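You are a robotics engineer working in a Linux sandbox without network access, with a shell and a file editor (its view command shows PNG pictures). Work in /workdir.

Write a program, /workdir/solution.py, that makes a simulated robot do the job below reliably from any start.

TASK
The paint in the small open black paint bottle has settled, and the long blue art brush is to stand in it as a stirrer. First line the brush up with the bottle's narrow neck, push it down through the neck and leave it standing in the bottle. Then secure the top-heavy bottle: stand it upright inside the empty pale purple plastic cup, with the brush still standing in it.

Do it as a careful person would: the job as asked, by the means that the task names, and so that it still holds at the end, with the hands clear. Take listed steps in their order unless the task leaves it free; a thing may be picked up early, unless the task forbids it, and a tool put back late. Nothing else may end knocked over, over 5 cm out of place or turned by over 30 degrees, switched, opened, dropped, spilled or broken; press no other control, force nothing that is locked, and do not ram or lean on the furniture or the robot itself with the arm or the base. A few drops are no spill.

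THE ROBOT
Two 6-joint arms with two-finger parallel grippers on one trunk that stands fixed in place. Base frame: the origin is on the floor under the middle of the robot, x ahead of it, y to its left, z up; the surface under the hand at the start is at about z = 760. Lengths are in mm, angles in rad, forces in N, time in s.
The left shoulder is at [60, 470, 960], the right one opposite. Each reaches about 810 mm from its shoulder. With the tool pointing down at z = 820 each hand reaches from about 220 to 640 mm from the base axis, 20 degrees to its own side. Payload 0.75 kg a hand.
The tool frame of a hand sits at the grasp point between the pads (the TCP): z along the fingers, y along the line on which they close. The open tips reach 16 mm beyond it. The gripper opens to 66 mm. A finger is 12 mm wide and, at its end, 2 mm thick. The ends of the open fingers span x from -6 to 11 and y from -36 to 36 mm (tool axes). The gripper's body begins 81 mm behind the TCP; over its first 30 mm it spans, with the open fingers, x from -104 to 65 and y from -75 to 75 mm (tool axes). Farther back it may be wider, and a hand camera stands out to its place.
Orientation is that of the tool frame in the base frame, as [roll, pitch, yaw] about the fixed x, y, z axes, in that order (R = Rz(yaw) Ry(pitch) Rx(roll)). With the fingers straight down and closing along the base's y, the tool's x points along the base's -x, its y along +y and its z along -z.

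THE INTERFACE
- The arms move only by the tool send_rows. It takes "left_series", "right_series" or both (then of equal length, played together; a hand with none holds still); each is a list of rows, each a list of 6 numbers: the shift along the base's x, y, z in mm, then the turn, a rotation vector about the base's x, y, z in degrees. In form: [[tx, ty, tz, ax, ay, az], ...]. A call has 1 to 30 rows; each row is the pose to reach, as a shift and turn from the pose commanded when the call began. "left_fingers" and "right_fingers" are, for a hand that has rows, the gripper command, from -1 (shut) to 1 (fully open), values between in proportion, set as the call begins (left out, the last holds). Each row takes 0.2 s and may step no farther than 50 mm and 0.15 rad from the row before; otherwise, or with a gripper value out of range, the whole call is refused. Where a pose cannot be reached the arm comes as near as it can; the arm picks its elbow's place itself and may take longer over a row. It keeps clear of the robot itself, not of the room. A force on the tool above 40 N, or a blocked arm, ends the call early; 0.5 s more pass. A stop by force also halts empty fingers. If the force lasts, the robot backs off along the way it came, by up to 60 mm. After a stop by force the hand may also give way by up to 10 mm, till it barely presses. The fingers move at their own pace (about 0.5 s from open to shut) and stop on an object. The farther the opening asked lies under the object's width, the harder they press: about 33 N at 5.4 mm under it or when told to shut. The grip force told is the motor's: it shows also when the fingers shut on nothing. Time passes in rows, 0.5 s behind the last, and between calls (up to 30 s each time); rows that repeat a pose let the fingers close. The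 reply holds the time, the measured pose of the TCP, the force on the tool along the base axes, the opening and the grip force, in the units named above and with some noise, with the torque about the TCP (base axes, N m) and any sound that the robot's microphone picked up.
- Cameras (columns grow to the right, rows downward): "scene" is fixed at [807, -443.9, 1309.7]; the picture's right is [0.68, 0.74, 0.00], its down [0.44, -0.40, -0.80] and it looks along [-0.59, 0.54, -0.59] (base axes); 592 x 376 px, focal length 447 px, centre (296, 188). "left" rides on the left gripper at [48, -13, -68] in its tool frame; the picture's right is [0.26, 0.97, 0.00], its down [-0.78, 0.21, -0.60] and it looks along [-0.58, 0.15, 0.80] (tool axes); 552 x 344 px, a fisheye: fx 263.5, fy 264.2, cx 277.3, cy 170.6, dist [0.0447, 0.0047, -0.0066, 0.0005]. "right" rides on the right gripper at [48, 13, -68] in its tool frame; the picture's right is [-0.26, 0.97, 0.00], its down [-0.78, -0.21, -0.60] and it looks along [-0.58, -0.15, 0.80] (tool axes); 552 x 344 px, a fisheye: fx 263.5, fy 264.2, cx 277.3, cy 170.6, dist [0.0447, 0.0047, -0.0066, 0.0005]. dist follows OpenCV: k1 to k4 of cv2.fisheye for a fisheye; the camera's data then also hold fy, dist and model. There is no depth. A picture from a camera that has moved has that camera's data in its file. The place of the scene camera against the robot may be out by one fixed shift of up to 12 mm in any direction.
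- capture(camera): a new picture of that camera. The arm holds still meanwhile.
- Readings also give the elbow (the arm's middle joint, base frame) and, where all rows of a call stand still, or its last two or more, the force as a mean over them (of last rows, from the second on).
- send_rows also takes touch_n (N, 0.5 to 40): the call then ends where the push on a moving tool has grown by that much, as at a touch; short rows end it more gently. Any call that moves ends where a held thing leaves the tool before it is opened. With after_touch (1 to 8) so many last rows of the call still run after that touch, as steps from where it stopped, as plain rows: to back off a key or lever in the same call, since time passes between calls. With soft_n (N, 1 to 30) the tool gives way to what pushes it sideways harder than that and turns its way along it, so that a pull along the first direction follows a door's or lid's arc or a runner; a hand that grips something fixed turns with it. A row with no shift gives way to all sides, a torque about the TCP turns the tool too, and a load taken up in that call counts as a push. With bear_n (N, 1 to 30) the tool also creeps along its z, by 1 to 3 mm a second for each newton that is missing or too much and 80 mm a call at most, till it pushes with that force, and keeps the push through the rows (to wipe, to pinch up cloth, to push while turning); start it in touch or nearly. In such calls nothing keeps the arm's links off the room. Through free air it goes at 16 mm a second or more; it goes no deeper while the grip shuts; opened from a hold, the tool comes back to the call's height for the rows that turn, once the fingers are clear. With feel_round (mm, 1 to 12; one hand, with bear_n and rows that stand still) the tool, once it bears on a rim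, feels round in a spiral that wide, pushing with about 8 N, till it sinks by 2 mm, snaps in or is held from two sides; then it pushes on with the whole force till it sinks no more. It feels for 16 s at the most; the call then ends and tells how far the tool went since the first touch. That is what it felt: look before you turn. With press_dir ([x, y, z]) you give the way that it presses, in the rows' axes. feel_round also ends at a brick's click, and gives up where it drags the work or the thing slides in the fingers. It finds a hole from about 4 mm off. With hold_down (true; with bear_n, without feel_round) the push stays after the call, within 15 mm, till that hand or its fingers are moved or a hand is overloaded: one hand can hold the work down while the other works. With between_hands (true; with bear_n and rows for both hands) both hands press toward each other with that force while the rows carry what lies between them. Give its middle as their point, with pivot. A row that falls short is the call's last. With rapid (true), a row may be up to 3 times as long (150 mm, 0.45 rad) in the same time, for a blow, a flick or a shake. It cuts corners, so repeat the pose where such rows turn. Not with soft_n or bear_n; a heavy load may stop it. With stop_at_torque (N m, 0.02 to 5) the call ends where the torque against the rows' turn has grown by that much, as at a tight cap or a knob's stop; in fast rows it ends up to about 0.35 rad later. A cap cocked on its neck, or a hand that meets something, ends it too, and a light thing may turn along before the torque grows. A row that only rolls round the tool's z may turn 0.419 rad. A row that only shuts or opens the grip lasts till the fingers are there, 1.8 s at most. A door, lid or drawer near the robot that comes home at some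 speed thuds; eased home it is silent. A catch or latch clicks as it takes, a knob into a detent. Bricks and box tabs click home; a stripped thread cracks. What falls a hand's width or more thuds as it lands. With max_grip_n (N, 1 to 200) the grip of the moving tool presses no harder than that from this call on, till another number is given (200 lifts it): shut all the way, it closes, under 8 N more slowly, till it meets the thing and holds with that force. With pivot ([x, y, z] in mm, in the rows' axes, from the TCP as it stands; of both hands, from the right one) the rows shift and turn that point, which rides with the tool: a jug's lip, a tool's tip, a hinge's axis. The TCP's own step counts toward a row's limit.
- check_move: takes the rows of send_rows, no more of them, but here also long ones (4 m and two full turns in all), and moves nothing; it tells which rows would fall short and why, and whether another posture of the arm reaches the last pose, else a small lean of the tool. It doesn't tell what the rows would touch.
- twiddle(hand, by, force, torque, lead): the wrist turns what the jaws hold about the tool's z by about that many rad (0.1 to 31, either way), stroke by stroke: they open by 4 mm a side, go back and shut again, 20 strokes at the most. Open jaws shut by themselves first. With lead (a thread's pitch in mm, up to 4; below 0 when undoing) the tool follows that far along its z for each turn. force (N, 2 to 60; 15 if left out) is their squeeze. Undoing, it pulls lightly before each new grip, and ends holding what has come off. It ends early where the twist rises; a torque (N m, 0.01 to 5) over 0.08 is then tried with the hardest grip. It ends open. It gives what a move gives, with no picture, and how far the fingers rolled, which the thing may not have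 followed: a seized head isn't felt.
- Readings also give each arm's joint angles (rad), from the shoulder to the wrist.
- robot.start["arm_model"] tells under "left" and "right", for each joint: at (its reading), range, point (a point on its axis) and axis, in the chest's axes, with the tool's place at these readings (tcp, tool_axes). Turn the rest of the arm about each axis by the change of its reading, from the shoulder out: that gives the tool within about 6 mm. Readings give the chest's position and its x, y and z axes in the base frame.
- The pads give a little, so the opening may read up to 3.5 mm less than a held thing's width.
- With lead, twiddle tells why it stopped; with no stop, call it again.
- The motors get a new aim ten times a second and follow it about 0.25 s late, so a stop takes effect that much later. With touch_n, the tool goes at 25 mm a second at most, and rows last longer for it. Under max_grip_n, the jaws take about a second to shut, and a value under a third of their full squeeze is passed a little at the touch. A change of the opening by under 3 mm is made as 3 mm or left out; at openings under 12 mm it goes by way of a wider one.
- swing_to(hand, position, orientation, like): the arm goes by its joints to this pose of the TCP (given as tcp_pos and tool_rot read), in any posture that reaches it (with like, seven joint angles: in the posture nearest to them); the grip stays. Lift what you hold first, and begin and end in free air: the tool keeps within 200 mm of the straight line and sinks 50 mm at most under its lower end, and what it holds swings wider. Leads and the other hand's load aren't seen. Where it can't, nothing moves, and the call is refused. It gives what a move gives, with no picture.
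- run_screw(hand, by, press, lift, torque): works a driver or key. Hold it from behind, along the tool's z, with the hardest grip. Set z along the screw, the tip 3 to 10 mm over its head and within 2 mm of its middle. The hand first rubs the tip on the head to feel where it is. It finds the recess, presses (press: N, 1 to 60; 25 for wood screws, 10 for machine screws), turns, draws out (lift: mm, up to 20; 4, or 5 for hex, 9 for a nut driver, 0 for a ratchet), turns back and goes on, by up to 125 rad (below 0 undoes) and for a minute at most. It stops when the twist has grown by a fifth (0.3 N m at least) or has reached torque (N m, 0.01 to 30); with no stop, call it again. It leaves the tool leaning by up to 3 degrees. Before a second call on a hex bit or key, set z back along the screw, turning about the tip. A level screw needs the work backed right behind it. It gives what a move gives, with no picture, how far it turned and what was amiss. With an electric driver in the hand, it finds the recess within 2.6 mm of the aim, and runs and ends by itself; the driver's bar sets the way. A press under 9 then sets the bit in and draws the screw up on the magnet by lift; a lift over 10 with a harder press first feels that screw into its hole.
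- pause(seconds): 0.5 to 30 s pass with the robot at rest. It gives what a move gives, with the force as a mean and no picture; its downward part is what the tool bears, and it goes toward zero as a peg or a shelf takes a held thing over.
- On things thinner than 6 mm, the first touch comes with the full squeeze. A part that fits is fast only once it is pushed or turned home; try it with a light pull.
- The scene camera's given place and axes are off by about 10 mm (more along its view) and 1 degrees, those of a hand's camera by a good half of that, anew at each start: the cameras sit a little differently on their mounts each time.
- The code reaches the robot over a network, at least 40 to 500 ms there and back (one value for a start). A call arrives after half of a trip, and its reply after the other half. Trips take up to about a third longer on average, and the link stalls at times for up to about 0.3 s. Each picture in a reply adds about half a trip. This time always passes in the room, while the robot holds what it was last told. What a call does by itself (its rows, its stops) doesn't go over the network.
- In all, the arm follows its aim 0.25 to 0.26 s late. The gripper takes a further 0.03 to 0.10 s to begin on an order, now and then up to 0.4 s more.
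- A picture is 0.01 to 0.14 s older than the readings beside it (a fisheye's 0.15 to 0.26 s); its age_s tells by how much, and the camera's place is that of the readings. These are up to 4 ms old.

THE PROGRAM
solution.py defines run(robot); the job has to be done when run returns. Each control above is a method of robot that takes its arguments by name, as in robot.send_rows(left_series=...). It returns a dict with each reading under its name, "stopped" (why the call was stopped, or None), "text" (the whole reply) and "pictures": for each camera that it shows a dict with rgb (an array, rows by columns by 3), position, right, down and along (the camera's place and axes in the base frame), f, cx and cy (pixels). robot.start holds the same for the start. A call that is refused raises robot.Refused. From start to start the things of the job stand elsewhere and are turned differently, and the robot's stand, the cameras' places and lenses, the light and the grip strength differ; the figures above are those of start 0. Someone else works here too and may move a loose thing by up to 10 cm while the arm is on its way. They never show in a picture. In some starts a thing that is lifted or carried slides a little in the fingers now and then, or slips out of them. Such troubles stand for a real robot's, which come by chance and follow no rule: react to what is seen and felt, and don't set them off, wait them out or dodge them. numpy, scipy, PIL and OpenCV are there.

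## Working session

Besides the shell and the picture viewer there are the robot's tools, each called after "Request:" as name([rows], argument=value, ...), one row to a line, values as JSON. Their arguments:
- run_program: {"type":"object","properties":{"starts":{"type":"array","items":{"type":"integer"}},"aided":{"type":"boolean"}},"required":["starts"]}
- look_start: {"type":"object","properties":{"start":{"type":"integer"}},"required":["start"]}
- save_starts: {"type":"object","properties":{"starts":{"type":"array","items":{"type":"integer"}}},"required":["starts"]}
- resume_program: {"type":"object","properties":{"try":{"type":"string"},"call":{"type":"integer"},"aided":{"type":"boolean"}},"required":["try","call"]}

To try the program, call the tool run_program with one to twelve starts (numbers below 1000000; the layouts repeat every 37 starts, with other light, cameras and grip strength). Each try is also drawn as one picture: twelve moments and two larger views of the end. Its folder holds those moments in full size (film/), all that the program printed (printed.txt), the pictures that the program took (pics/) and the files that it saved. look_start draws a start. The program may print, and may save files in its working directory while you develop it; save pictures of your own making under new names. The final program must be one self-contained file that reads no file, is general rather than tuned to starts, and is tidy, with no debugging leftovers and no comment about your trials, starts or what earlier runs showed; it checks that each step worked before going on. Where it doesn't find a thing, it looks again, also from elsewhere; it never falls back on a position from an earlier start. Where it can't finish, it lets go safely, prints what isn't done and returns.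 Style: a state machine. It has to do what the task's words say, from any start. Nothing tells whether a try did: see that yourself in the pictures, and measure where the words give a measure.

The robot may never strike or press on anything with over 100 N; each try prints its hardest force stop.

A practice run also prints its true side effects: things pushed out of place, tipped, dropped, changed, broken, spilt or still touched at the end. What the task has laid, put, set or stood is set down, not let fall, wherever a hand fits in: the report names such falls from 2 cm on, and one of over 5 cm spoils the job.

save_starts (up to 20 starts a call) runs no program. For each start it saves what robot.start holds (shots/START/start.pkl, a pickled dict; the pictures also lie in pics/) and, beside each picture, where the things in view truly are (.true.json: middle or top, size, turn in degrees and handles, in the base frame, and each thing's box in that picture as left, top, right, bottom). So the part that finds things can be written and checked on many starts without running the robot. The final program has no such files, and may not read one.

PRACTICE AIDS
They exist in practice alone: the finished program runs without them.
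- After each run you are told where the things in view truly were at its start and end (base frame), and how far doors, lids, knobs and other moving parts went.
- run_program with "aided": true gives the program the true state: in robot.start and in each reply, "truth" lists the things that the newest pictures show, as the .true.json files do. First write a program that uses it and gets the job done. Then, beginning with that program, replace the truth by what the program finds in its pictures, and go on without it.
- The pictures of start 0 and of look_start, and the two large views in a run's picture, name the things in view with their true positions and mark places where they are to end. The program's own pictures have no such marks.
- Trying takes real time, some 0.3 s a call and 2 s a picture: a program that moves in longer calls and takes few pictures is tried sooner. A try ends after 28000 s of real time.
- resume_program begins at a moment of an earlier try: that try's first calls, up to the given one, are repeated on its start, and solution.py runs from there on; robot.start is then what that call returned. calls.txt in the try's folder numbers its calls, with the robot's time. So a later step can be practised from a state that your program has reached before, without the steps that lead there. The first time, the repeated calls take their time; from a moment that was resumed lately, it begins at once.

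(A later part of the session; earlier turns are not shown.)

```bash
cd /workdir && cat src/a_head.py src/b_view.py src/c_shapes.py
```

```text
"""Stand the blue brush in the open paint bottle, then stand the bottle in the purple cup.

One hand works while the other carries its camera round the work.  The arm readings are
too coarse for the narrow neck, so every close step is steered by the outlines of the
brush, the bottle and the cup, fitted to the pictures.  Lengths are in mm, angles in rad.
"""
import copy
import itertools

import cv2
import numpy as np
from scipy.ndimage import binary_opening, distance_transform_edt, map_coordinates, maximum_filter
from scipy.sparse.csgraph import dijkstra
from scipy.spatial.transform import Rotation

TABLE = 760.0
UP = np.array([0.0, 0.0, 1.0])
HANDS = ('right', 'left')
OTHER = {'right': 'left', 'left': 'right'}
SIDE = {'right': 1.0, 'left': -1.0}


# ---------------------------------------------------------------- geometry

def norm(v):
    return np.linalg.norm(v, axis=-1)


def unit(v):
    v = np.asarray(v, float)
    return v / np.maximum(norm(v), 1e-12)[..., None]


def flat(v):
    return np.asarray(v, float) * [1.0, 1.0, 0.0]


def heading(angle):
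    return np.stack([np.cos(angle), np.sin(angle), 0.0 * np.asarray(angle)], -1)


def bearing(v):
    return np.arctan2(v[..., 1], v[..., 0])


def wrap(angle):
    return (angle + np.pi) % (2 * np.pi) - np.pi


def turn(vector):
    return cv2.Rodrigues(np.asarray(vector, float))[0]


def turn_vector(matrix):
    return Rotation.from_matrix(matrix).as_rotvec()


def turn_between(a, b):
    """The shortest turn that takes direction a to direction b, as a rotation vector."""
    cross = np.cross(a, b)
    return unit(cross) * np.arctan2(norm(cross), a @ b)


def smooth_step(x, low, high):
    return np.clip((x - low) / (high - low), 0.0, 1.0)


class Pose:
    """A rigid frame: its place and its axes (as columns)."""

    def __init__(self, place=(0.0, 0.0, 0.0), axes=None):
        self.place = np.array(place, float)
        self.axes = np.eye(3) if axes is None else np.array(axes, float)

    def __matmul__(self, other):
        return Pose(self.apply(other.place), self.axes @ other.axes)

    def apply(self, points):
        return np.asarray(points, float) @ self.axes.T + self.place

    def inverse(self):
        return Pose(-self.place @ self.axes, self.axes.T)

    def shifted(self, shift):
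        return Pose(self.place + shift, self.axes)

    def turned(self, vector, about):
        matrix = turn(vector)
        return Pose(about + matrix @ (self.place - about), matrix @ self.axes)


# ---------------------------------------------------------------- pictures

WOOD = np.array([165.0, 102.0, 57.0], np.float32)


class View:
    """A picture, balanced on the colour of the table, with its camera.

    `pose` is the best estimate of the camera and `given` is what the readings say.
    `slack` tells how far the latter may be out, in mm and rad about the point `pivot`.
    `drift` takes a held thing from where it is now to where it was when the picture was taken.
    """

    def __init__(self, picture, wood=None):
        rgb = np.asarray(picture['rgb'], np.float32)
        self.height, self.width = rgb.shape[:2]
        u, _, vt = np.linalg.svd(np.column_stack([picture['right'], picture['down'], picture['along']]))
        self.given = Pose(picture['position'], u @ vt)
        self.pose = self.given
        self.pivot = self.given.place
        self.slack = (8.0, 0.015)
        self.drift = Pose()
        self.focal = np.array([picture['f'], picture.get('fy', picture['f'])], float)
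        self.centre = np.array([picture['cx'], picture['cy']], float)
        self.fisheye = np.array(picture['dist'], float) if picture.get('model') == 'fisheye' else None
        soft = cv2.GaussianBlur(rgb, (0, 0), 0.7)
        self.wood = self._table_colour(soft, wood)
        self.colour = soft * (WOOD / self.wood)
        self.maps = self._colour_maps()
        self.tool = self.opening = self.valid = None
        self.mask()

    def mask(self, covered=None):
        """Leave out the picture's border, and the pixels marked as covered."""
        self.valid = np.zeros((self.height, self.width), np.float32)
        self.valid[2:-2, 2:-2] = 1.0
        if self.fisheye is not None:
            rows, columns = np.indices(self.valid.shape)
            self.valid[np.hypot(columns - self.centre[0], rows - self.centre[1]) > 1.09 * self.focal[0]] = 0.0
        if covered is not None:
            self.valid[covered] = 0.0

    def fill_from(self, other):
        """Fill in what is masked from another picture that was taken in the same pose."""
        gaps = other.valid > self.valid
        self.valid[gaps], self.colour[gaps] = 1.0, other.colour[gaps] * other.wood / self.wood
        self.maps = self._colour_maps()

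    @staticmethod
    def _table_colour(rgb, earlier):
        red, green, blue = (rgb[::3, ::3, k] + 1.0 for k in range(3))
        wooden = ((red > 70) & (red < 250) & (red > 2.1 * blue) & (red < 4.5 * blue)
                  & (red > 1.3 * green) & (red < 2.0 * green))
        if wooden.mean() < 0.03:
            return WOOD if earlier is None else earlier
        return np.array([np.median(c[wooden]) for c in (red, green, blue)], np.float32)

    def _colour_maps(self):
        """How well each pixel fits each kind of surface, from 0 to 1."""
        red, green, blue = (np.log((self.colour[..., k] + 4.0) / (WOOD[k] + 4.0)) for k in range(3))
        cool = blue - red
        purple = 0.55 * red + 0.45 * blue - green
        dark = 1.0 - smooth_step(self.colour[..., 0], 44.0, 81.0)
        lit = smooth_step(self.colour[..., 1], 20.0, 34.0)
        pale = smooth_step(cool, 0.22, 0.45) * lit
        deep = smooth_step(cool, 1.1, 1.4)
        maps = {'dark': dark,
                'black': np.maximum(dark, 0.6 * pale * (1.0 - smooth_step(self.colour[..., 0], 75.0, 115.0))),
                'blue': np.maximum(deep, smooth_step(cool, 0.5, 1.2) * smooth_step(purple, 0.02, 0.07)) * lit,
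                'tinted': np.maximum(deep, smooth_step(cool, 0.1, 0.4) * smooth_step(purple, 0.03, 0.09)) * lit,
                'lilac': (smooth_step(purple, 0.03, 0.06) * smooth_step(cool, 0.05, 0.2)
                          * (1.0 - smooth_step(cool, 1.0, 1.2)) * smooth_step(self.colour[..., 1], 12.0, 24.0)),
                'labelled': np.maximum(dark, pale)}
        off_wood = np.maximum(np.abs(cool + 0.16) - 0.16, np.abs(red - green) - 0.05)
        maps['foreign'] = np.maximum(dark, smooth_step(off_wood, 0.12, 0.22))
        return {name: image.astype(np.float32) for name, image in maps.items()}

    def project(self, points):
        local = (np.asarray(points, float) - self.pose.place) @ self.pose.axes
        if self.fisheye is None:
            return local[..., :2] / np.maximum(local[..., 2:], 1e-3) * self.focal + self.centre
        off_axis = np.maximum(np.hypot(local[..., 0], local[..., 1]), 1e-9)
        angle = np.arctan2(off_axis, local[..., 2])
        square, k = np.minimum(angle, 1.6) ** 2, self.fisheye
        radius = angle * (1 + square * (k[0] + square * (k[1] + square * (k[2] + square * k[3]))))
        return local[..., :2] * (radius / off_axis)[..., None] * self.focal + self.centre

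    @staticmethod
    def sample(image, pixels):
        shape = pixels.shape[:-1]
        grid = np.clip(pixels, -9, 9999).astype(np.float32).reshape(-1, 2)
        count = len(grid)
        grid = np.vstack([grid, np.zeros((1024 - count % 1024, 2), np.float32)]).reshape(-1, 1024, 2)
        values = cv2.remap(image, grid, None, cv2.INTER_LINEAR)
        return values.reshape((-1,) + image.shape[2:])[:count].reshape(shape + image.shape[2:])

    def sees(self, points):
        return self.sample(self.valid, self.project(points)) > 0.99

    def edges(self, points, normals, kind, reach):
        """Seek the rim of a surface of this kind (if None, of a finger) near points of its expected outline.

        Gives how far outward the rim lies (pixels), how clear it is (0 to 1), and the
        pixels per mm at each point.
        """
        pixels = self.project(points)
        tangents = np.cross(normals, unit(points - self.pose.place))
        along = unit(self.project(points + 0.2 * tangents) - pixels)
        across = along[:, ::-1] * [1.0, -1.0]
        gain = np.sum((self.project(points + 0.2 * normals) - pixels) * across, 1) / 0.2
        across *= np.sign(gain)[:, None]
        steps = np.arange(-2 * reach - 6, 2 * reach + 7) / 2.0
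        grid = (pixels[:, None, None] + steps[None, :, None, None] * across[:, None, None]
                + np.array([-1.2, 0.0, 1.2])[None, None, :, None] * along[:, None, None])
        colour = self.sample(self.colour, grid).mean(2)
        count = len(steps) - 10

        def window(values, lag):
            return values[:, 5 + lag:5 + lag + count]

        change = window(colour, 2) - window(colour, -2)
        size = norm(change)
        if kind:
            inside = self.sample(self.maps[kind], grid).mean(2)
            common = 0.55 if kind == 'labelled' else 0.8
            gate = np.maximum(window(inside, -2), window(inside, -4)) - common * window(inside, 5)
        else:
            gate = smooth_step(change[..., 0], 0.0, 6.0) * (1.0 - smooth_step(window(colour, -4)[..., 0], 90, 140))
        places = steps[5:-5]
        peak = np.zeros(size.shape, bool)
        peak[:, 1:-1] = (size[:, 1:-1] >= size[:, :-2]) & (size[:, 1:-1] > size[:, 2:])
        strength = np.sqrt(size * 30.0) * np.clip(gate, 0.0, 1.0) * peak * (size > 7.0)
        best = np.clip(np.argmax(strength * np.exp(-0.4 * (places / reach) ** 2), 1), 1, count - 2)
        rows = np.arange(len(best))
        before, at, after = (size[rows, best + k] for k in (-1, 0, 1))
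        offset = places[best] + 0.25 * np.clip((after - before) / np.maximum(2 * at - before - after, 1e-6), -1, 1)
        seen = self.sample(self.valid, pixels + offset[:, None] * across) > 0.99
        return offset, smooth_step(strength[rows, best], 4.0, 20.0) * seen, np.abs(gain)


# ---------------------------------------------------------------- round things and their outlines

class Shape:
    """A solid of revolution, given as (height, radius) pairs, and how it looks.

    `kind` names the colour map of its rim; `bands` are (low, high, colour map, weight) zones.
    """

    def __init__(self, name, profile, kind, bands):
        self.name, self.kind, self.bands = name, kind, bands
        self.heights, self.radii = np.array(profile, float).T
        self.low, self.high, self.widest = self.heights[0], self.heights[-1], self.radii.max()

    def radius(self, height):
        return np.interp(height, self.heights, self.radii, left=-9.0, right=-9.0)


BOTTLE = Shape('bottle', [(0, 15.5), (2, 17.2), (69, 17.2), (73, 16.3), (76, 14.3), (79, 11.3), (82, 8.5), (96, 8.5)],
               'labelled', [(64, 94, 'black', 1.0), (14, 58, 'labelled', 1.0), (2, 10, 'black', 0.5)])
CUP = Shape('cup', [(0, 22.3), (2, 23.5), (70, 29.4), (71, 30.6), (73, 30.6)],
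            'lilac', [(38, 71, 'lilac', 1.0), (8, 34, 'lilac', 1.0)])
BRUSH = Shape('brush', [(60, 3.8), (75, 4.4), (90, 4.6), (110, 4.3), (175, 2.9), (224, 1.7)],
              'blue', [(64, 135, 'blue', 1.0), (140, 215, 'blue', 1.0)])
CUP_FLOOR = 4.0
BRUSH_LYING = 4.7


class Thing:
    """A shape at a place.  The origin is the middle of the foot, or the tip of the bristles."""

    def __init__(self, shape, origin, axis, standing=True):
        self.shape, self.standing = shape, standing
        self.origin, self.axis = np.array(origin, float), unit(axis)
        self.support = self.taper = 0.0

    def at(self, height):
        return self.origin + np.multiply.outer(height, self.axis)

    @property
    def middle(self):
        return self.at((self.shape.low + self.shape.high) / 2)

    def moved(self, pose, standing=None):
        return Thing(self.shape, pose.apply(self.origin), pose.axes @ self.axis,
                     self.standing if standing is None else standing)

    def copy(self, standing=None):
        return self.moved(Pose(), standing)

    def reversed(self):
        return Thing(self.shape, 2 * self.middle - self.origin, -self.axis, self.standing)

    def on_table(self):
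        if self.shape is BRUSH:
            return Thing(BRUSH, flat(self.origin) + (TABLE + BRUSH_LYING) * UP, flat(self.axis))
        return Thing(self.shape, flat(self.origin) + TABLE * UP, UP)

    def depth(self, points):
        """How far the points lie inside the thing (below 0: outside)."""
        height = (points - self.origin) @ self.axis
        return self.shape.radius(height) - norm(points - self.at(height))

    def hides(self, points, eye):
        """Whether the thing stands between each point and the eye."""
        rays = points - eye
        reach = (self.shape.high - self.shape.low) / 2 + self.shape.widest
        ranges = norm(self.middle - eye) + np.arange(-reach, reach, 3.0)
        inside = self.depth(eye + unit(rays)[:, None] * ranges[:, None]) > -1.0
        return (inside & (ranges < norm(rays)[:, None])).any(1)

    def outline(self, eye, gap):
        """Points about `gap` apart on the outline as seen from the eye, and their outward normals."""
        heights = np.r_[self.shape.low, self.shape.heights, self.shape.high]
        radii = np.r_[0.0, self.shape.radii, 0.0]
        rise = (eye - self.origin) @ self.axis
        toward = eye - self.at(rise)
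        distance = max(norm(toward), 1e-3)
        toward = unit(toward)
        aside = np.cross(self.axis, toward)
        faces = unit(np.column_stack([np.diff(heights), -np.diff(radii)]))
        cosine = (radii[:-1] + faces[:, 1] * (heights[:-1] - rise) / np.maximum(faces[:, 0], 1e-9)) / distance
        limb = np.arccos(np.clip(cosine, -1.0, 1.0))
        marks = []
        for k, face in enumerate(faces):
            step_h, step_r = heights[k + 1] - heights[k], radii[k + 1] - radii[k]
            if abs(cosine[k]) < 1.0:
                count = int(round(np.hypot(step_h, step_r) / gap))
                marks += [(heights[k] + step_h * t, radii[k] + step_r * t, limb[k], *face)
                          for t in (np.arange(count) + 0.5) / max(count, 1)]
            if k + 1 < len(faces):
                count = int(round(abs(limb[k + 1] - limb[k]) * radii[k + 1] / gap))
                for t in (np.arange(count) + 0.5) / max(count, 1):
                    angle = limb[k] + (limb[k + 1] - limb[k]) * t
                    normal = unit([rise - heights[k + 1], radii[k + 1] - distance * np.cos(angle)])
                    marks.append((heights[k + 1], radii[k + 1], angle,
                                  *normal * np.sign(normal @ (face + faces[k + 1]))))
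        if not marks:
            return np.zeros((0, 3)), np.zeros((0, 3))
        height, radius, angle, outward, upward = np.vstack([marks, np.array(marks) * [1, 1, -1, 1, 1]]).T
        spokes = np.cos(angle)[:, None] * toward + np.sin(angle)[:, None] * aside
        points = self.at(height) + radius[:, None] * spokes
        normals = outward[:, None] * spokes + (upward * (np.abs(upward) > 0.1))[:, None] * self.axis
        ray = unit(points - eye)[:, None] * np.arange(-100.0, 101.0, 2.5)[:, None]
        outer = self.depth((points + 0.3 * normals)[:, None] + ray).max(1) < 0.0
        return points[outer], normals[outer]
```

```bash
cd /workdir && cat src/c_x_search.py src/d_fingers.py src/e_kinematics.py
```

```text
# ---------------------------------------------------------------- finding things in pictures

WHOLE = (-np.inf, np.inf)


def likeness(view, shape, origins, axes, extent=WHOLE):
    """How much the picture looks like the shape at each of many places, from 0 to 1.

    Only heights of the shape within `extent` are looked at.
    """
    axes = np.broadcast_to(axes, origins.shape)
    sight = origins + axes * (shape.low + shape.high) / 2 - view.pose.place
    aside = unit(np.cross(axes, sight))[:, None]
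    front = np.cross(axes[:, None], aside)
    margin = (3.0 + 2.5 * norm(sight) / view.focal[0])[:, None, None]
    score = np.ones(len(origins))
    for low, high, kind, weight in shape.bands:
        heights = np.linspace(max(low, extent[0]), min(high, extent[1]), 9)
        if heights[-1] - heights[0] < 0.25 * (high - low):
            continue
        spine = origins[:, None] + heights[:, None] * axes[:, None]
        radius = shape.radius(heights)[None, :, None]
        angles = (0.0,) if shape is BRUSH else (-0.7, 0.0, 0.7)
        inner = [view.project(spine + radius * (aside * np.sin(angle) + front * np.cos(angle))) for angle in angles]
        seen, fits = (view.sample(image, np.hstack(inner)) for image in (view.valid, view.maps[kind]))
        band = np.sum(fits * seen, 1) / np.maximum(seen.sum(1), 0.6 * seen.shape[1])
        for side, rim in ((-1.0, inner[0]), (1.0, inner[-1])):
            beside = view.project(spine + aside * (radius + margin) * side)
            contrast = smooth_step(norm(view.sample(view.colour, beside) - view.sample(view.colour, rim)), 20.0, 60.0)
            seen, alike = view.sample(view.valid, beside), view.sample(view.maps[kind], beside) * (1.0 - 0.7 * contrast)
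            band *= 1.0 - 0.75 * np.mean(alike * seen + 0.4 * (1.0 - seen), 1)
        score *= 1.0 - weight * (1.0 - band)
    return np.sqrt(score)


def best_places(shape, origins, axes, scores, count, standing):
    """The best few of the places scored, each well apart from the better ones."""
    axes = np.broadcast_to(axes, origins.shape)
    middles = origins + axes * (shape.low + shape.high) / 2
    found, scores = [], scores.copy()
    while len(found) < count and scores.max() > 0.2:
        k = np.argmax(scores)
        found.append(Thing(shape, origins[k], axes[k], standing))
        scores[norm(middles - middles[k]) < 0.45 * (shape.high - shape.low)] = 0.0
    return found


def search_table(view, shape):
    """Likely places of a shape that rests on the table within the arms' reach."""
    step = 3.0 if shape is BRUSH else 5.0
    x, y = np.meshgrid(np.arange(200.0, 700.0, step), np.arange(-450.0, 450.0, step))
    places = np.column_stack([x.ravel(), y.ravel(), np.full(x.size, TABLE)])
    if shape is BRUSH:
        places += BRUSH_LYING * UP
        hint = view.sample(view.maps['blue'] * view.valid, view.project(places))
        places = places[np.argsort(-hint)[:min(600, np.sum(hint > 0.35))]]
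        axes = np.tile(heading(np.radians(np.arange(0.0, 180.0, 2.0))), (len(places), 1))
        origins = np.repeat(places, 90, 0) - axes * (shape.low + shape.high) / 2
    else:
        low, high, kind, _ = shape.bands[0]
        hint = view.sample(view.maps[kind] * view.valid, view.project(places + UP * (low + high) / 2))
        origins, axes = places[hint > 0.3], UP
    if not len(origins):
        return []
    return best_places(shape, origins, axes, likeness(view, shape, origins, axes), 3, True)


def search_near(view, guess, spread, tilt, extent=WHOLE):
    """The likeliest places within `spread` mm and `tilt` rad of a guess."""
    middle = guess.middle
    sight = unit(middle - view.pose.place)
    aside = unit(np.cross(guess.axis, sight))
    slender = guess.shape is BRUSH
    steps = np.arange(-spread, spread + 0.1, 1.5 if slender else 3.0)
    depths = [0.0] if slender else norm(middle - view.pose.place) * np.array([-0.1, 0.0, 0.1])
    shifts = np.array(list(itertools.product(steps, [0.0] if slender else steps, depths)))
    shifts = shifts @ [aside, np.cross(sight, aside), sight]
    tilts = np.linspace(-tilt, tilt, 2 * round(tilt / (0.02 if slender else 0.11)) + 1)
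    axes = np.tile([turn(sight * angle) @ guess.axis for angle in tilts], (len(shifts), 1))
    shifts = np.repeat(shifts, len(tilts), 0)
    origins = middle + shifts - axes * norm(middle - guess.origin)
    scores = likeness(view, guess.shape, origins, axes, extent) * (1.0 - 0.1 * (norm(shifts) / spread) ** 2)
    return best_places(guess.shape, origins, axes, scores, 2, guess.standing)


def slide_along(view, brush, reach, extent=WHOLE):
    """Shift the brush along its line to where the picture shows the handle.

    Gives how clearly the handle is thicker at the bristles' end (below 0: at the other end).
    """
    shifts = np.arange(-reach, reach + 0.1, 0.5)
    heights = np.arange(BRUSH.low - reach, BRUSH.high + reach + 0.1, 0.5)
    spine = brush.at(heights)
    sight = spine - view.pose.place
    half = 6.0 + 2.5 * norm(sight) / view.focal[0]
    aside = unit(np.cross(brush.axis, sight)) * half[:, None]
    pixels = view.project(spine[:, None] + aside[:, None] * np.linspace(-1.0, 1.0, 17)[:, None])
    tinted = view.sample(view.maps['tinted'], pixels)
    shown, ground = tinted[:, 7:10].max(1), tinted[:, [0, -1]].min(1)
    dark = view.sample(view.maps['dark'], pixels[:, 8])
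    trust = view.sample(view.valid, pixels[:, 8]) * (1.0 - dark * (1.0 - shown)) * (1.0 - ground)
    trust[(heights < extent[0]) | (heights > extent[1])] = 0.0
    length = len(heights) - len(shifts) + 1
    score = np.convolve(trust * (2.0 * shown - 1.0), np.ones(length), 'valid') - 0.1 * np.abs(shifts)
    best = np.argmax(score)
    brush.origin = brush.at(shifts[best])
    handle = slice(best, best + length)
    weight = (trust * shown)[handle] + 1e-6
    width = (view.sample(view.maps['blue'], pixels).mean(1) * half)[handle]
    along = heights[handle] - np.average(heights[handle], weights=weight)
    return -np.mean(weight * along * width) / 25.0


def sighting(view, thing, extent=WHOLE, may_turn=False, screens=()):
    """Fit a thing that was roughly found to one picture.  Gives it in the camera's frame, with its `support`."""
    pose, given = view.pose, view.given
    view.given, thing, taper = pose, thing.copy(), 0.0
    if thing.shape is BRUSH:
        taper = slide_along(view, thing, 90.0 if may_turn else 45.0, extent)
        if may_turn and taper < 0.0:
            thing, taper = thing.reversed(), -taper
    fit([view], [thing], screens=screens)
    if thing.shape is BRUSH:
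        slide_along(view, thing, 15.0, extent)
    seen = thing.moved(view.pose.inverse())
    seen.support = thing.support * likeness(view, thing.shape, thing.origin[None], thing.axis, extent)[0]
    seen.taper = taper
    view.pose, view.given = pose, given
    return seen


# ---------------------------------------------------------------- fitting things and cameras to pictures

def robust_solution(rows, targets, weights, prior_rows, prior_targets, scale):
    """Least squares that pays less and less heed to rows that miss by more than `scale`."""
    solution = np.zeros(rows.shape[1])
    for spread in (3.0, 2.0, 1.0, 1.0):
        heed = weights / (1.0 + ((rows @ solution - targets) / (scale * spread)) ** 2)
        normal = rows.T @ (rows * heed[:, None]) + prior_rows.T @ prior_rows
        solution = np.linalg.solve(normal + 1e-6 * np.eye(len(normal)),
                                   rows.T @ (heed * targets) + prior_rows.T @ prior_targets)
    return solution


def outline_marks(view, thing, screens, reach):
    """Points of a thing's outline, their normals, and the offset, weight and scale of the edges near them."""
    eye = view.pose.place
    points, normals = thing.outline(eye, max(1.5, 3.0 * norm(thing.middle - eye) / view.focal[0]))
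    shown = view.sees(points)
    for other in screens:
        if other.shape is not thing.shape:
            shown &= ~other.hides(points, eye)
    points, normals = points[shown], normals[shown]
    edges = view.edges(points, normals, thing.shape.kind, reach) if len(points) else (np.zeros(0),) * 3
    return (points, normals, *edges), max(len(points), 0.6 * len(shown), 10)


def sighting_marks(view, thing, seen):
    """Marks that draw both ends of a thing onto the lines of sight on which they were seen."""
    ends = np.array([thing.shape.low, thing.shape.high] * 2, float)
    points, aims = thing.at(ends), view.pose.apply(seen.at(ends))
    sight = aims - view.pose.place
    normals = unit(np.cross(view.pose.axes @ seen.axis, sight))
    normals[2:] = np.cross(unit(sight[2:]), normals[2:])
    gain = view.focal[0] / norm(sight)
    return points, normals, np.sum((aims - points) * normals, 1) * gain, np.array([2.0, 2.0, 0.5, 0.5]), gain


def fit(views, things, sightings=None, screens=()):
    """Move the things and the cameras until the outlines match the pictures.

    `sightings` maps (view number, thing number) to the thing as found in that picture alone;
    without it every thing must already lie within a few pixels of its place in every picture.
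    Each thing's `support` becomes the least share of its outline that lies on a clear edge.
    """
    first = [thing.copy() for thing in things]
    pairs = list(sightings or itertools.product(range(len(views)), range(len(things))))
    size = 6 * (len(views) + len(things)) + len(pairs)
    bloom, counts = np.zeros(len(pairs)), np.ones(len(pairs))
    for reach in (0, 0, 0, 4, 3, 2, 2) if sightings else (6, 4, 3, 2, 2):
        rows, targets, weights, owners = [], [], [], []
        for number, (v, t) in enumerate(pairs):
            view = views[v]
            thing = things[t] if things[t].standing else things[t].moved(view.drift)
            if reach:
                marks, counts[number] = outline_marks(view, thing, [*things, *screens], reach)
            else:
                marks = sighting_marks(view, thing, sightings[v, t])
            points, normals, offset, weight, gain = marks
            block = np.zeros((len(points), size))
            column = 6 * (len(views) + t)
            block[:, 6 * v:6 * v + 6] = -np.hstack([normals, np.cross(points - view.pose.place, normals)])
            block[:, column:column + 6] = np.hstack([normals, np.cross(points - thing.middle, normals)])
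            block *= gain[:, None]
            block[:, size - len(pairs) + number] = reach > 0
            rows.append(block)
            targets.append(offset - bloom[number])
            weights.append(weight)
            owners.append(np.full(len(points), number))
        rows, targets, weights, owners = np.vstack(rows), *map(np.concatenate, (targets, weights, owners))
        step = robust_solution(rows, targets, weights, *fit_priors(views, things, first, bloom),
                               max(0.7, reach / 4.0) if reach else 10.0)
        for v, view in enumerate(views):
            view.pose = view.pose.turned(step[6 * v + 3:6 * v + 6], view.pose.place).shifted(step[6 * v:6 * v + 3])
        for t, thing in enumerate(things):
            change = step[6 * (len(views) + t):][:6]
            moved = thing.moved(Pose().turned(change[3:], thing.middle).shifted(change[:3]))
            thing.origin, thing.axis = moved.origin, moved.axis
        bloom += step[size - len(pairs):]
    agrees = (np.abs(rows @ step - targets) < 1.2) & (weights > 0.25)
    for t, thing in enumerate(things):
        thing.support = min((np.sum(agrees[owners == number]) / counts[number]
                             for number, pair in enumerate(pairs) if pair[1] == t), default=0.0)


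def fit_priors(views, things, first, bloom):
    """Rows that hold the cameras near their readings and the things near where they began."""
    size = 6 * (len(views) + len(things)) + len(bloom)
    rows, targets = np.zeros((size, size)), np.zeros(size)
    eye = np.eye(3)
    for v, view in enumerate(views):
        shift, twist = slice(6 * v, 6 * v + 3), slice(6 * v + 3, 6 * v + 6)
        error = view.pose @ view.given.inverse()
        pivot = error.apply(view.pivot)
        rows[shift, shift] = eye / view.slack[0]
        rows[shift, twist] = np.cross(pivot - view.pose.place, eye) / view.slack[0]
        targets[shift] = (view.pivot - pivot) / view.slack[0]
        rows[twist, twist] = eye / view.slack[1]
        targets[twist] = -turn_vector(error.axes) / view.slack[1]
    for t, (thing, start) in enumerate(zip(things, first), len(views)):
        shift, twist = slice(6 * t, 6 * t + 3), slice(6 * t + 3, 6 * t + 6)
        place_slack, axis_slack = np.full(3, 60.0), np.full(3, 0.2)
        if thing.standing:
            start, place_slack[2] = start.on_table(), 0.1
            axis_slack = np.array([0.3, 0.3, 0.002]) if thing.shape is BRUSH else np.full(3, 0.001)
        rows[shift, shift] = eye / place_slack
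        targets[shift] = (start.middle - thing.middle) / place_slack
        rows[twist, twist] = np.cross(thing.axis, eye) / axis_slack[:, None] + 5.0 * np.outer(thing.axis, thing.axis)
        targets[twist] = (start.axis - thing.axis) / axis_slack
    index = np.arange(size - len(bloom), size)
    rows[index, index], targets[index] = 1.0 / 0.2, -bloom / 0.2
    return rows, targets


# ---------------------------------------------------------------- the fingers in the hand's own picture

PAD_X, TIP_Z = 3.0, 16.0


def finger_outline(opening, eye):
    """Points on the rims of both fingers near their tips (tool frame), and their outward normals."""
    points, normals = [], []
    for side in (1.0, -1.0):
        outer, near, far, outer_end, far_end = (
            np.array([x, side * (opening / 2 + y), z]) for x, y, z in
            ((8.65, 0.95, 16), (8.0, 0, 16), (-1.5, 0, 16), (15.5, 17.55, -20), (-15.85, 3.83, -25)))
        for a, b, shares, outward in ((outer, outer_end, np.linspace(0.06, 1, 16), (1, side / 2, 1)),
                                      (near, far, np.linspace(0.15, 0.85, 5), (0, -side, 1)),
                                      (far, far_end, np.linspace(0.06, 1, 16), (-1, -side, 0))):
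            line = a + shares[:, None] * (b - a)
            normal = unit(np.cross(b - a, line - eye))
            points.append(line)
            normals.append(normal * np.sign(normal @ outward)[:, None])
    return np.vstack(points), np.vstack(normals)


def finger_cover(view, tool, opening):
    """The part of a hand's picture that its own fingers cover."""
    corners = np.array([(8, 0, 16), (-1.5, 0, 16), (9, 1, 16), (-29, 7, -62), (19, 25, -35), (25, 26, -44),
                        (24, 4, -44), (22, 34, -62), (-15, 30, -66), (22, 6, -66)], float)
    shares = np.linspace(0.0, 1.0, 5)[:, None]
    solid = np.vstack([a + shares * (b - a) for a, b in itertools.combinations(corners, 2)])
    covered = np.zeros(view.valid.shape, np.uint8)
    for side in (1.0, -1.0):
        pixels = view.project(tool.apply((solid + [0.0, opening / 2, 0.0]) * [1.0, side, 1.0]))
        cv2.fillConvexPoly(covered, cv2.convexHull(np.round(pixels).astype(np.int32)), 1)
    return cv2.dilate(covered, np.ones((5, 5), np.uint8)) > 0


def fit_mount(views, nominal):
    """Where a hand's camera sits in the tool frame, from pictures that show its open fingers.

    Gives that pose and the share of the fingers' outline that agrees with it.
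    """
    shifts = np.array(list(itertools.product(np.arange(-16.0, 16.1, 2.0), repeat=3)))
    score = -0.002 * norm(shifts)
    for view in views:
        view.pose = nominal
        points, normals = finger_outline(view.opening, nominal.place)
        light = np.log(view.colour[..., 0] + 10.0)
        outside, inside = (view.sample(light, view.project(points + k * normals - shifts[:, None])) for k in (1.5, -1.5))
        score = score + np.clip(outside - inside, -0.7, 0.7).mean(1) / len(views)
    mount = nominal.shifted(shifts[np.argmax(score)])
    slack = np.repeat([5.0, 0.007], 3)
    for reach in (6, 4, 3, 2, 2):
        rows, targets, weights = [], [], []
        for view in views:
            view.pose = mount
            points, normals = finger_outline(view.opening, mount.place)
            offset, clearness, gain = view.edges(points, normals, None, reach)
            rows.append(-np.hstack([normals, np.cross(points - mount.place, normals)]) * gain[:, None])
            targets.append(offset)
            weights.append(4.0 * clearness)
        rows, targets, weights = np.vstack(rows), np.concatenate(targets), np.concatenate(weights)
        drift = np.r_[mount.place - nominal.place, turn_vector(mount.axes @ nominal.axes.T)]
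        step = robust_solution(rows, targets, weights, np.diag(1.0 / slack), -drift / slack, max(0.7, reach / 4.0))
        mount = mount.turned(step[3:], mount.place).shifted(step[:3])
    return mount, np.mean((np.abs(rows @ step - targets) < 1.0) & (weights > 1.0))


# ---------------------------------------------------------------- the arms as a model

UPPER_ARM, FOREARM, HAND_LENGTH, CRANK = 305.9, 300.0, 199.7, 0.1974
LOWEST = np.array([-3.054, -1.815, 0.035, -3.054, -1.833, -3.054]) + 0.08
HIGHEST = np.array([3.054, 1.222, 3.107, 3.054, 2.199, 3.054]) - 0.08
WIDE_OPEN, NECK_OPENING, BRUSH_OPENING = 66.0, 50.0, 32.0


def shoulder(hand):
    return np.array([60.0, -470.0 * SIDE[hand], 960.0])


def about(axis, angles):
    """Turn matrices about a base axis (0 to 2) for an array of angles."""
    i, j = (axis + 1) % 3, (axis + 2) % 3
    matrices = np.zeros(np.shape(angles) + (3, 3))
    matrices[..., axis, axis] = 1.0
    matrices[..., i, i] = matrices[..., j, j] = np.cos(angles)
    matrices[..., j, i] = np.sin(angles)
    matrices[..., i, j] = -np.sin(angles)
    return matrices


def arm_frames(hand, joints):
    """The place and axes of the tool, the wrist and the elbow for an array of postures."""
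    waist, lift, bend, roll, pitch, spin = np.moveaxis(np.asarray(joints, float), -1, 0)
    base = about(2, SIDE[hand] * waist)
    elbow = shoulder(hand) + UPPER_ARM * (base @ about(1, lift + CRANK))[..., 2]
    forearm = base @ about(1, lift + bend)
    wrist = elbow + FOREARM * forearm[..., 2]
    axes = forearm @ about(2, SIDE[hand] * roll) @ about(1, pitch) @ about(2, SIDE[hand] * spin)
    return wrist + HAND_LENGTH * axes[..., 2], axes, wrist, elbow


def tool_pose(hand, joints):
    return Pose(*arm_frames(hand, joints)[:2])


def postures(hand, poses):
    """Joint angles for each pose, with the wrist bent either way: (2, poses, 6).  NaN where out of reach."""
    axes = np.array([pose.axes for pose in poses])
    reach = np.array([pose.place for pose in poses]) - HAND_LENGTH * axes[..., 2] - shoulder(hand)
    cosine = (norm(reach) ** 2 - UPPER_ARM ** 2 - FOREARM ** 2) / (2 * UPPER_ARM * FOREARM)
    bend = np.arccos(np.clip(cosine, -1.0, 1.0))
    lift = (np.arctan2(norm(reach[:, :2]), reach[:, 2])
            - np.arctan2(FOREARM * np.sin(bend), UPPER_ARM + FOREARM * np.cos(bend)))
    rest = np.swapaxes(about(2, bearing(reach)) @ about(1, lift + bend), 1, 2) @ axes
    joints = np.array([np.column_stack([
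        SIDE[hand] * bearing(reach), lift - CRANK, bend + CRANK,
        SIDE[hand] * np.arctan2(way * rest[:, 1, 2], way * rest[:, 0, 2]),
        way * np.arccos(np.clip(rest[:, 2, 2], -1.0, 1.0)),
        SIDE[hand] * np.arctan2(way * rest[:, 2, 1], -way * rest[:, 2, 0])]) for way in (1.0, -1.0)])
    joints[((joints < LOWEST) | (joints > HIGHEST)).any(-1) | (cosine > 0.97)] = np.nan
    return joints


def aimed(azimuth, pitch, camera_up=False):
    """Tool axes with the fingers pointing `pitch` below the horizon and closing sideways."""
    axes = about(2, azimuth) @ about(1, np.pi / 2 + pitch)
    return axes * [-1.0, -1.0, 1.0] if camera_up else axes


def backed_off(pose, distance):
    return pose.shifted(-distance * pose.axes[:, 2])


def between(start, end, share):
    twist = turn_vector(end.axes @ start.axes.T)
    return start.turned(twist * share, start.place).shifted((end.place - start.place) * share)


def line(start, end, step, turn_step=0.08):
    """Poses on the straight way from one pose to another, without the first."""
    twist = norm(turn_vector(end.axes @ start.axes.T))
    count = int(np.ceil(max(norm(end.place - start.place) / step, twist / turn_step, 1.0)))
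    return [between(start, end, share) for share in np.arange(1, count + 1) / count]


FINGER_BALLS = np.array([(3, 3, 9, 7), (2, 8, -10, 13), (0, 14, -35, 21), (-3, 16, -60, 24)], float)
HAND_BALLS = np.array([(0, -52, -96, 27), (0, 0, -100, 32), (0, 52, -96, 27), (-45, 0, -112, 35), (-76, 0, -108, 34),
                       (47, 0, -78, 24), (35, 0, -105, 28), (0, 0, -148, 36)], float)


def arm_balls(hand, joints, opening, load=()):
    """Balls (x, y, z, radius) that cover an arm in each posture: first its fingers, last its load."""
    place, axes, wrist, elbow = arm_frames(hand, joints)
    fingers = FINGER_BALLS + [0.0, opening / 2, 0.0, 0.0]

    def carried(balls):
        centres = place[..., None, :] + balls[:, :3] @ np.swapaxes(axes, -1, -2)
        return np.concatenate([centres, np.broadcast_to(balls[:, 3:], centres.shape[:-1] + (1,))], -1)

    def link(start, end, shares):
        centres = start[..., None, :] + np.array(shares)[:, None] * (end - start)[..., None, :]
        return np.concatenate([centres, np.full(centres.shape[:-1] + (1,), 36.0)], -1)

    return np.concatenate([carried(np.vstack([fingers, fingers * [1, -1, 1, 1], HAND_BALLS])),
                           link(wrist, elbow, (0.0, 0.17, 0.35, 0.55, 0.75, 1.0)),
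                           link(elbow, shoulder(hand), (0.25, 0.5)), carried(thing_balls(load))], -2)


def thing_balls(things):
    """Balls that cover the things given."""
    chains = {BOTTLE: [(15, 20), (40, 19), (62, 20), (87, 11)], CUP: [(22, 30), (52, 37)],
              BRUSH: [(height, 6) for height in range(5, 230, 18)]}
    return np.array([(*thing.at(height), radius) for thing in things if thing
                     for height, radius in chains[thing.shape]]).reshape(-1, 4)


def ball_gaps(balls, others):
    """How far each of the balls is from the nearest of the others."""
    if not len(others):
        return np.full(balls.shape[:-1], 999.0)
    squares = (np.sum(balls[..., :3] ** 2, -1)[..., None] - 2 * balls[..., :3] @ others[:, :3].T
               + np.sum(others[:, :3] ** 2, -1))
    return (np.sqrt(np.maximum(squares, 0.0)) - others[:, 3]).min(-1) - balls[..., 3]
```

```bash
cd /workdir && cat src/f_room.py src/g_arm.py src/h_eyes.py
```

```text
# ---------------------------------------------------------------- where the arms may go

STAND_FRONT, STAND_TOP = 205.0, 838.0
CELL, FIRST_CELL, CELLS = 10.0, np.array([270.0, -560.0, TABLE + 4.0]), (53, 113, 22)
PATCH, FIRST_PATCH, PATCHES = 5.0, np.array([240.0, -800.0, TABLE]), (180, 320, 1)


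def level_patches(views):
    """A map of the table that is 1 where the pictures all show the same, as they do of something flat."""
    points = FIRST_PATCH + PATCH * np.moveaxis(np.indices(PATCHES), 0, -1)[:, :, 0]
    least, most, count, near = np.full(points.shape, -9.0), 9.0, 0, np.ones((5, 5))
    for view in views:
        seen = view.sees(points)[..., None]
        shade = np.log(view.sample(cv2.blur(view.colour, (3, 3)), view.project(points)) + 15.0)
        least = np.maximum(least, np.where(seen, cv2.erode(shade, near), -9.0))
        most = np.minimum(most, np.where(seen, cv2.dilate(shade, near), 9.0))
        count += seen[..., 0]
    return (((least - most).max(-1) < 0.35) & (count >= 3)).astype(np.float32)


class Room:
    """The clutter on the table: whatever the pictures do not show to be air over bare wood or over something flat."""

    def __init__(self, views, things):
        cells = FIRST_CELL + CELL * np.moveaxis(np.indices(CELLS), 0, -1)
        covered, clear, votes = np.zeros(CELLS, bool), np.zeros(CELLS, bool), np.zeros(CELLS)
        level = level_patches(views)
        for view in views:
            busy = cv2.dilate((cv2.blur(view.maps['foreign'], (7, 7)) > 0.4).astype(np.float32), np.ones((7, 7)))
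            seen, hit = view.sees(cells), view.sample(busy, view.project(cells)) > 0.5
            covered |= seen & hit
            clear |= seen & ~hit
            eye = view.pose.place
            behind = eye + (cells - eye) * (eye[2] - TABLE) / (eye[2] - cells[..., 2:])
            votes += seen * (2.0 * view.sample(level, (behind - FIRST_PATCH)[..., 1::-1] / PATCH) - 1.0)
        front = np.argmax(clear[..., 0].mean(1) > 0.45) + 2
        solid = np.logical_and.accumulate(covered & ~clear, 2)
        solid[:front] = False
        solid[..., 15:] = False
        solid[ball_gaps(np.insert(cells[..., 0, :], 3, 0.0, -1), thing_balls(things)) < 30.0] = False
        self.bare = CELL * distance_transform_edt(~solid[..., 0] & (np.arange(CELLS[0]) >= front)[:, None])
        heights = (solid * (votes < 1.5) * np.arange(CELLS[2])).max(2) * binary_opening(solid[..., 1], np.ones((2, 2)))
        heights = np.maximum.reduce([heights, solid[..., 1], maximum_filter(heights * (heights > 5), 3)])
        solid = (np.arange(CELLS[2]) <= heights[..., None]) & (heights > 0)[..., None]
        solid[-1, :, 0] = True
        self.distance = CELL * distance_transform_edt(~solid)

    def clutter_gaps(self, points):
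        index = (points - FIRST_CELL) / CELL
        inside = np.clip(index, 0, np.array(CELLS) - 1)
        gaps = map_coordinates(self.distance, inside.reshape(-1, 3).T, order=1).reshape(points.shape[:-1])
        return np.hypot(gaps, CELL * norm(index - inside)) - 5.0

    def bare_around(self, points):
        """How far the bare table reaches around points on it."""
        return map_coordinates(self.bare, ((points - FIRST_CELL)[:, :2] / CELL).T, order=1)

    def clearance(self, balls, obstacles, at_work=False):
        """The least gap of an arm's balls in each posture.  Fingers at work may come down to the table."""
        centres, radii = balls[..., :3], balls[..., 3]
        table = centres[..., 2] - radii - TABLE
        if at_work:
            table[..., :2 * len(FINGER_BALLS)] = np.inf
        stand = np.maximum(centres[..., 0] - STAND_FRONT, centres[..., 2] - STAND_TOP) - radii
        return np.minimum.reduce([table, stand, self.clutter_gaps(centres) - radii,
                                  ball_gaps(balls, obstacles)]).min(-1)


# ---------------------------------------------------------------- driving an arm

PLAY = np.array([2.0, 11.0, 7.0, 1.5, 3.0, 1.5]) / 1000.0
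SAG = np.array([0.0, 15.5, 7.0, 0.0, 3.5, 0.0]) / 1000.0
LEAST_TURN = np.array([0.6, 3.0, 2.0, 2.0, 2.0, 2.0]) / 1000.0
SHOULDER_LOAD = np.array([0.0, 0.02, 0.0, 0.0, 0.0, 0.0]) / 1000.0
GRIP_WIDTHS = {BRUSH: (1.2, 11.0), BOTTLE: (12.5, 19.5)}


class Setback(Exception):
    """A step did not go as planned."""


class Arm:
    """One arm, steered by its readings.

    Each joint sags under its command, and friction leaves it some play to either side.  The
    arm keeps count of its command, takes up the play before a move and centres it afterwards,
    so that the joints do not creep.  `load` lists what it carries (tool frame), first the thing
    in its fingers; `haven` is the pose at which it last left free air.
    """

    def __init__(self, robot, hand):
        self.robot, self.hand = robot, hand
        self.load = ()
        self.partner = self.nominal_mount = self.mount = self.blank = None
        self.read(robot.start)
        self.haven = self.tool
        self.command = self.joints + self.lead(self.joints, 0.0)

    def read(self, reply):
        self.joints = np.delete(np.array(reply[self.hand + '_joint angles'], float), 2)
        self.tool = Pose(reply[self.hand + '_tcp_pos'],
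                         Rotation.from_euler('xyz', reply[self.hand + '_tool_rot']).as_matrix())
        self.opening = reply[self.hand + '_opening']

    def take(self, reply, command):
        self.read(reply)
        self.partner.read(reply)
        self.command = command
        if reply['stopped']:
            self.command = self.joints + self.lead(self.joints, 0.0)
        for arm in (self, self.partner):
            if arm.load and arm.opening < GRIP_WIDTHS[arm.load[0].shape][0]:
                lost, arm.load = arm.load[0], ()
                raise Setback(f'the {lost.shape.name} has slipped out of the fingers')
        if reply['stopped']:
            raise Setback(f"the {self.hand} arm was stopped: {reply['stopped']}")

    def balls(self):
        return arm_balls(self.hand, self.joints, self.opening, self.load)

    def lead(self, joints, ways):
        """How far the command must be from the joints to move them up (1), down (-1) or not at all (0)."""
        place, _, wrist, _ = arm_frames(self.hand, joints)
        load = SHOULDER_LOAD * norm(flat((place + wrist) / 2 - shoulder(self.hand)))
        return (PLAY + load) * ways - SAG - load

    def course(self, goal, step=20.0):
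        """Postures on the straight way to a pose, or None.  The first is the present one."""
        options = postures(self.hand, [self.tool, *line(self.tool, goal, step)])
        jumps = np.abs(np.diff(options, axis=1, prepend=np.broadcast_to(self.joints, (2, 1, 6)))).max((1, 2))
        jumps = np.nan_to_num(jumps, nan=9.0)
        return options[np.argmin(jumps)] if jumps.min() < 0.7 else None

    def send(self, commands):
        origin = pose = tool_pose(self.hand, self.command)
        rows = []
        for joints in commands:
            for pose in line(pose, tool_pose(self.hand, joints), 48.0, 0.14):
                twist = np.degrees(turn_vector(pose.axes @ origin.axes.T))
                rows.append([*map(float, pose.place - origin.place), *map(float, twist)])
        self.take(self.robot.send_rows(**{self.hand + '_series': rows + rows[-1:]}), commands[-1])

    def follow(self, course):
        """Drive through a list of postures, from the present one, in one call."""
        lead, mark, commands = self.command - course[0], course[0], []
        for last, joints in zip(course, course[1:]):
            moves = np.abs(joints - mark) > LEAST_TURN
            ways = np.sign(joints - mark) * moves
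            wanted = self.lead(joints, ways)
            lead = np.where(moves & (((wanted - lead) * ways > 0) | (np.abs(joints - course[0]) > 0.05)), wanted, lead)
            mark = np.where(moves, joints, mark)
            commands += [joints + lead] if commands else [last + lead, joints + lead]
        self.send(commands)

    def move(self, goal, step=20.0):
        """Move the tool in a straight line, `step` mm a row."""
        course = self.course(goal, step)
        if course is None:
            raise Setback(f'the {self.hand} arm has no straight way to its goal')
        for first in range(0, len(course) - 1, 20):
            self.follow(course[first:first + 21])
        if norm(goal.place - self.tool.place) > 25.0:
            raise Setback(f'the {self.hand} arm fell short of its goal')

    def go(self, goal, step=20.0, within=5.0):
        """Move the tool in a straight line, trim its place to `within` mm and rest there."""
        for _ in range(3):
            self.move(goal, step)
            if norm(goal.place - self.tool.place) <= within:
                break
        self.rest()

    def press_down(self, goal):
        """Lower the tool to a pose and a little past it, until it is held up and presses lightly.

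        Gives the height over that pose at which it was held up, or None if it met nothing.
        """
        start = self.tool.place[2] - goal.place[2]
        coarse = np.linspace(start, 4.0, 2 + int(max(start - 4.0, 0.0) / 12.0))[1:]
        for height in (*coarse, *np.arange(0.5, -18.0, -3.5)):
            self.move(goal.shifted(height * UP), 6.0)
            stands_at = self.tool.place[2] - goal.place[2]
            if stands_at - height > 5.0:
                return stands_at
        return None

    def touch_down(self, goal):
        """As `press_down`, but the tool then comes to rest without pressing."""
        stands_at = self.press_down(goal)
        self.rest()
        return stands_at

    def rest(self):
        self.send([self.joints + self.lead(self.joints, 0.0)])

    def swing(self, joints, splits=3):
        """Go to a posture by the joints, through free air.  A swing that is refused is made in halves."""
        command = joints + self.lead(joints, np.sign(joints - self.joints) * (np.abs(joints - self.joints) > 0.05))
        goal = tool_pose(self.hand, command)
        try:
            self.take(self.robot.swing_to(
                hand=self.hand, position=goal.place.tolist(), like=np.insert(command, 2, 0.0).tolist(),
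                orientation=Rotation.from_matrix(goal.axes).as_euler('xyz').tolist()), command)
        except self.robot.Refused as refusal:
            if not splits:
                raise Setback(f'the {self.hand} arm cannot swing: {refusal}')
            self.swing((self.joints + joints) / 2, splits - 1)
            self.swing(joints, splits - 1)

    def set_fingers(self, opening, **options):
        order = {self.hand + '_series': [[0.0] * 6] * 4,
                 self.hand + '_fingers': min(2.0 * opening / WIDE_OPEN - 1.0, 1.0)}
        self.take(self.robot.send_rows(**order, **options), self.command)

    def grip(self, things):
        """Shut the fingers on the first of the things (tool frame), and check that it is in them."""
        self.set_fingers(0.0)
        least, most = GRIP_WIDTHS[things[0].shape]
        if not least < self.opening < most:
            raise Setback(f'the fingers did not close on the {things[0].shape.name}')
        self.load = things

    def let_go(self, opening):
        self.load = ()
        self.set_fingers(opening)
        self.go(backed_off(self.tool, 70.0), 12.0, 10.0)
        self.haven = self.tool

    def withdraw(self):
        """Go back into free air: straight up with a load, else backward with the fingers open."""
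        back = self.haven.place - self.tool.place
        if self.load:
            shift = max(back[2], 0.0) * UP
        else:
            self.set_fingers(max(self.opening, BRUSH_OPENING))
            shift = min(back @ self.tool.axes[:, 2], 0.0) * self.tool.axes[:, 2]
        goal, self.haven = self.tool.shifted(shift), self.tool
        if norm(shift) > 5.0:
            self.go(goal, 10.0, 10.0)
            self.haven = self.tool


# ---------------------------------------------------------------- looking

class Eyes:
    """Takes pictures and finds things in them."""

    def __init__(self, robot, arms):
        self.robot, self.arms, self.wood = robot, arms, {}
        pictures = robot.start['pictures']
        for hand, arm in arms.items():
            arm.nominal_mount = arm.mount = arm.tool.inverse() @ View(pictures[hand]).given

    def look(self, camera):
        picture = self.robot.capture(camera=camera)['pictures'][camera]
        view = View(picture, self.wood.get(camera))
        self.wood[camera] = view.wood
        if camera in self.arms:
            arm = self.arms[camera]
            view.tool, view.opening = view.given @ arm.nominal_mount.inverse(), arm.opening
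            self.place_camera(view, arm)
        return view

    @staticmethod
    def place_camera(view, arm):
        view.given = view.pose = view.tool @ arm.mount
        view.pivot, view.slack = view.tool.place, (10.0, 0.06)
        view.mask(finger_cover(view, view.tool, view.opening))

    def look_past_fingers(self, arm):
        """A hand's picture with its fingers wide open, and one that shows what they hide."""
        arm.set_fingers(0.0)
        shut = self.look(arm.hand)
        arm.set_fingers(WIDE_OPEN)
        return self.look(arm.hand), shut

    def calibrate(self, arm, pairs):
        """Find a hand's camera in the tool frame from the open fingers in pairs of pictures."""
        for wide, _ in pairs:
            wide.mask()
        arm.mount, agreement = fit_mount([wide for wide, _ in pairs], arm.nominal_mount)
        if agreement < 0.5:
            raise Setback(f'the {arm.hand} camera does not show its fingers clearly')
        arm.blank = copy.copy(pairs[0][0])
        arm.blank.tool = Pose()
        for view in (arm.blank, *itertools.chain(*pairs)):
            self.place_camera(view, arm)


def agreed_place(views, shape):
    """The place of a shape on the table on which most pictures agree, and its sighting in each; or None."""
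    finds = [(number, sighting(view, rough, may_turn=True))
             for number, view in enumerate(views) for rough in search_table(view, shape)]
    finds = [(number, seen, seen.moved(views[number].pose))
             for number, seen in sorted(finds, key=lambda find: find[1].support) if seen.support > 0.25]
    best, best_score = None, 0.55
    for _, _, thing in finds:
        group = {number: (seen, placed) for number, seen, placed in finds
                 if norm(placed.middle - thing.middle) < 60.0 and abs(placed.axis @ thing.axis) > 0.95}
        score = sum(seen.support ** 2 for seen, _ in group.values()) ** 0.5
        if score >= best_score:
            best, best_score = (thing, group), score
    if best is None:
        return None
    thing, group = best
    if sum(seen.support * seen.taper * (placed.axis @ thing.axis) for seen, placed in group.values()) < 0.0:
        thing = thing.reversed()
    return thing.on_table(), {number: seen if placed.axis @ thing.axis > 0.0 else seen.reversed()
                              for number, (seen, placed) in group.items()}


def find_on_table(views, shapes):
    """Those of the shapes that the pictures show on the table, each mapped to its thing."""
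    things, sightings = [], {}
    for found in filter(None, (agreed_place(views, shape) for shape in shapes)):
        sightings.update({(number, len(things)): seen for number, seen in found[1].items()})
        things.append(found[0])
    if things:
        fit(views, things, sightings)
    return {thing.shape: thing for thing in things}


def spot(view, guess, spread, tilt, extent=WHOLE, screens=()):
    """A thing's sighting in one picture near where it is expected, or None."""
    heights = np.arange(max(extent[0], -60.0), min(extent[1], 300.0), 2.0)
    heights = heights[view.sees(guess.at(heights))]
    if np.sum(guess.shape.radius(heights) > 0.0) < 10:
        return None
    extent = heights[0], heights[-1]
    finds = [sighting(view, rough, extent, screens=screens) for rough in search_near(view, guess, spread, tilt, extent)]
    best = max(finds, key=lambda seen: seen.support, default=None)
    return best if best and best.support > 0.2 else None


def measure(views, base, other=None, extent=WHOLE):
    """Fit a thing that stands on the table, and another that is in it or over it, to close pictures.

    The other is sought by its heights within `extent`.  The pictures' cameras are moved into
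    one frame with both things.  Gives the things found.
    """
    things, sightings = [base.copy(True)] + ([other.copy(False)] if other else []), {}
    for number, view in enumerate(views):
        for index, thing in enumerate(things):
            if index:
                screen = sightings[number, 0].moved(view.pose)
                seen = spot(view, thing.moved(view.drift.shifted(screen.middle - base.middle)), 45.0, 0.3, extent, [screen])
            else:
                seen = spot(view, thing, 45.0, 0.12)
            if seen is None:
                raise Setback(f'the {thing.shape.name} is not where it was expected')
            sightings[number, index] = seen
    fit(views, things, sightings)
    for thing in things:
        if thing.support < 0.33:
            raise Setback(f'the pictures do not agree on the {thing.shape.name}')
    return things




class Approach:
    """A hand's way to its grip on a thing that stands on the table, steered by the hand's own camera.

    `error` is how the hand lies off its readings: a shift, and a turn about the TCP.  `grip` and
    `aim` are the tool pose to reach and the thing, both in the frame of those readings.
    """

    def __init__(self, eyes, arm, thing, grip_of):
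        self.eyes, self.arm, self.thing, self.grip_of = eyes, arm, thing, grip_of
        self.error = self.grip = self.aim = None

    def look(self, leeway):
        """Find the thing anew, within `leeway` mm of where it was."""
        view = self.eyes.look(self.arm.hand)
        if self.error:
            view.pivot, view.slack = view.tool.place + self.error.place, (5.0, 0.03)
            view.given = view.pose = Pose(view.pivot, self.error.axes @ view.tool.axes) @ self.arm.mount
        found, = measure([view], self.thing)
        if norm(flat(found.middle - self.thing.middle)) > leeway:
            raise Setback(f'the {found.shape.name} has moved')
        truly, wanted = view.pose @ self.arm.mount.inverse(), self.grip_of(found)
        self.thing, self.error = found, Pose(truly.place - view.tool.place, truly.axes @ view.tool.axes.T)
        self.grip = Pose(wanted.place - self.error.place, self.error.axes.T @ wanted.axes)
        self.aim = found.moved(self.grip @ wanted.inverse())
```

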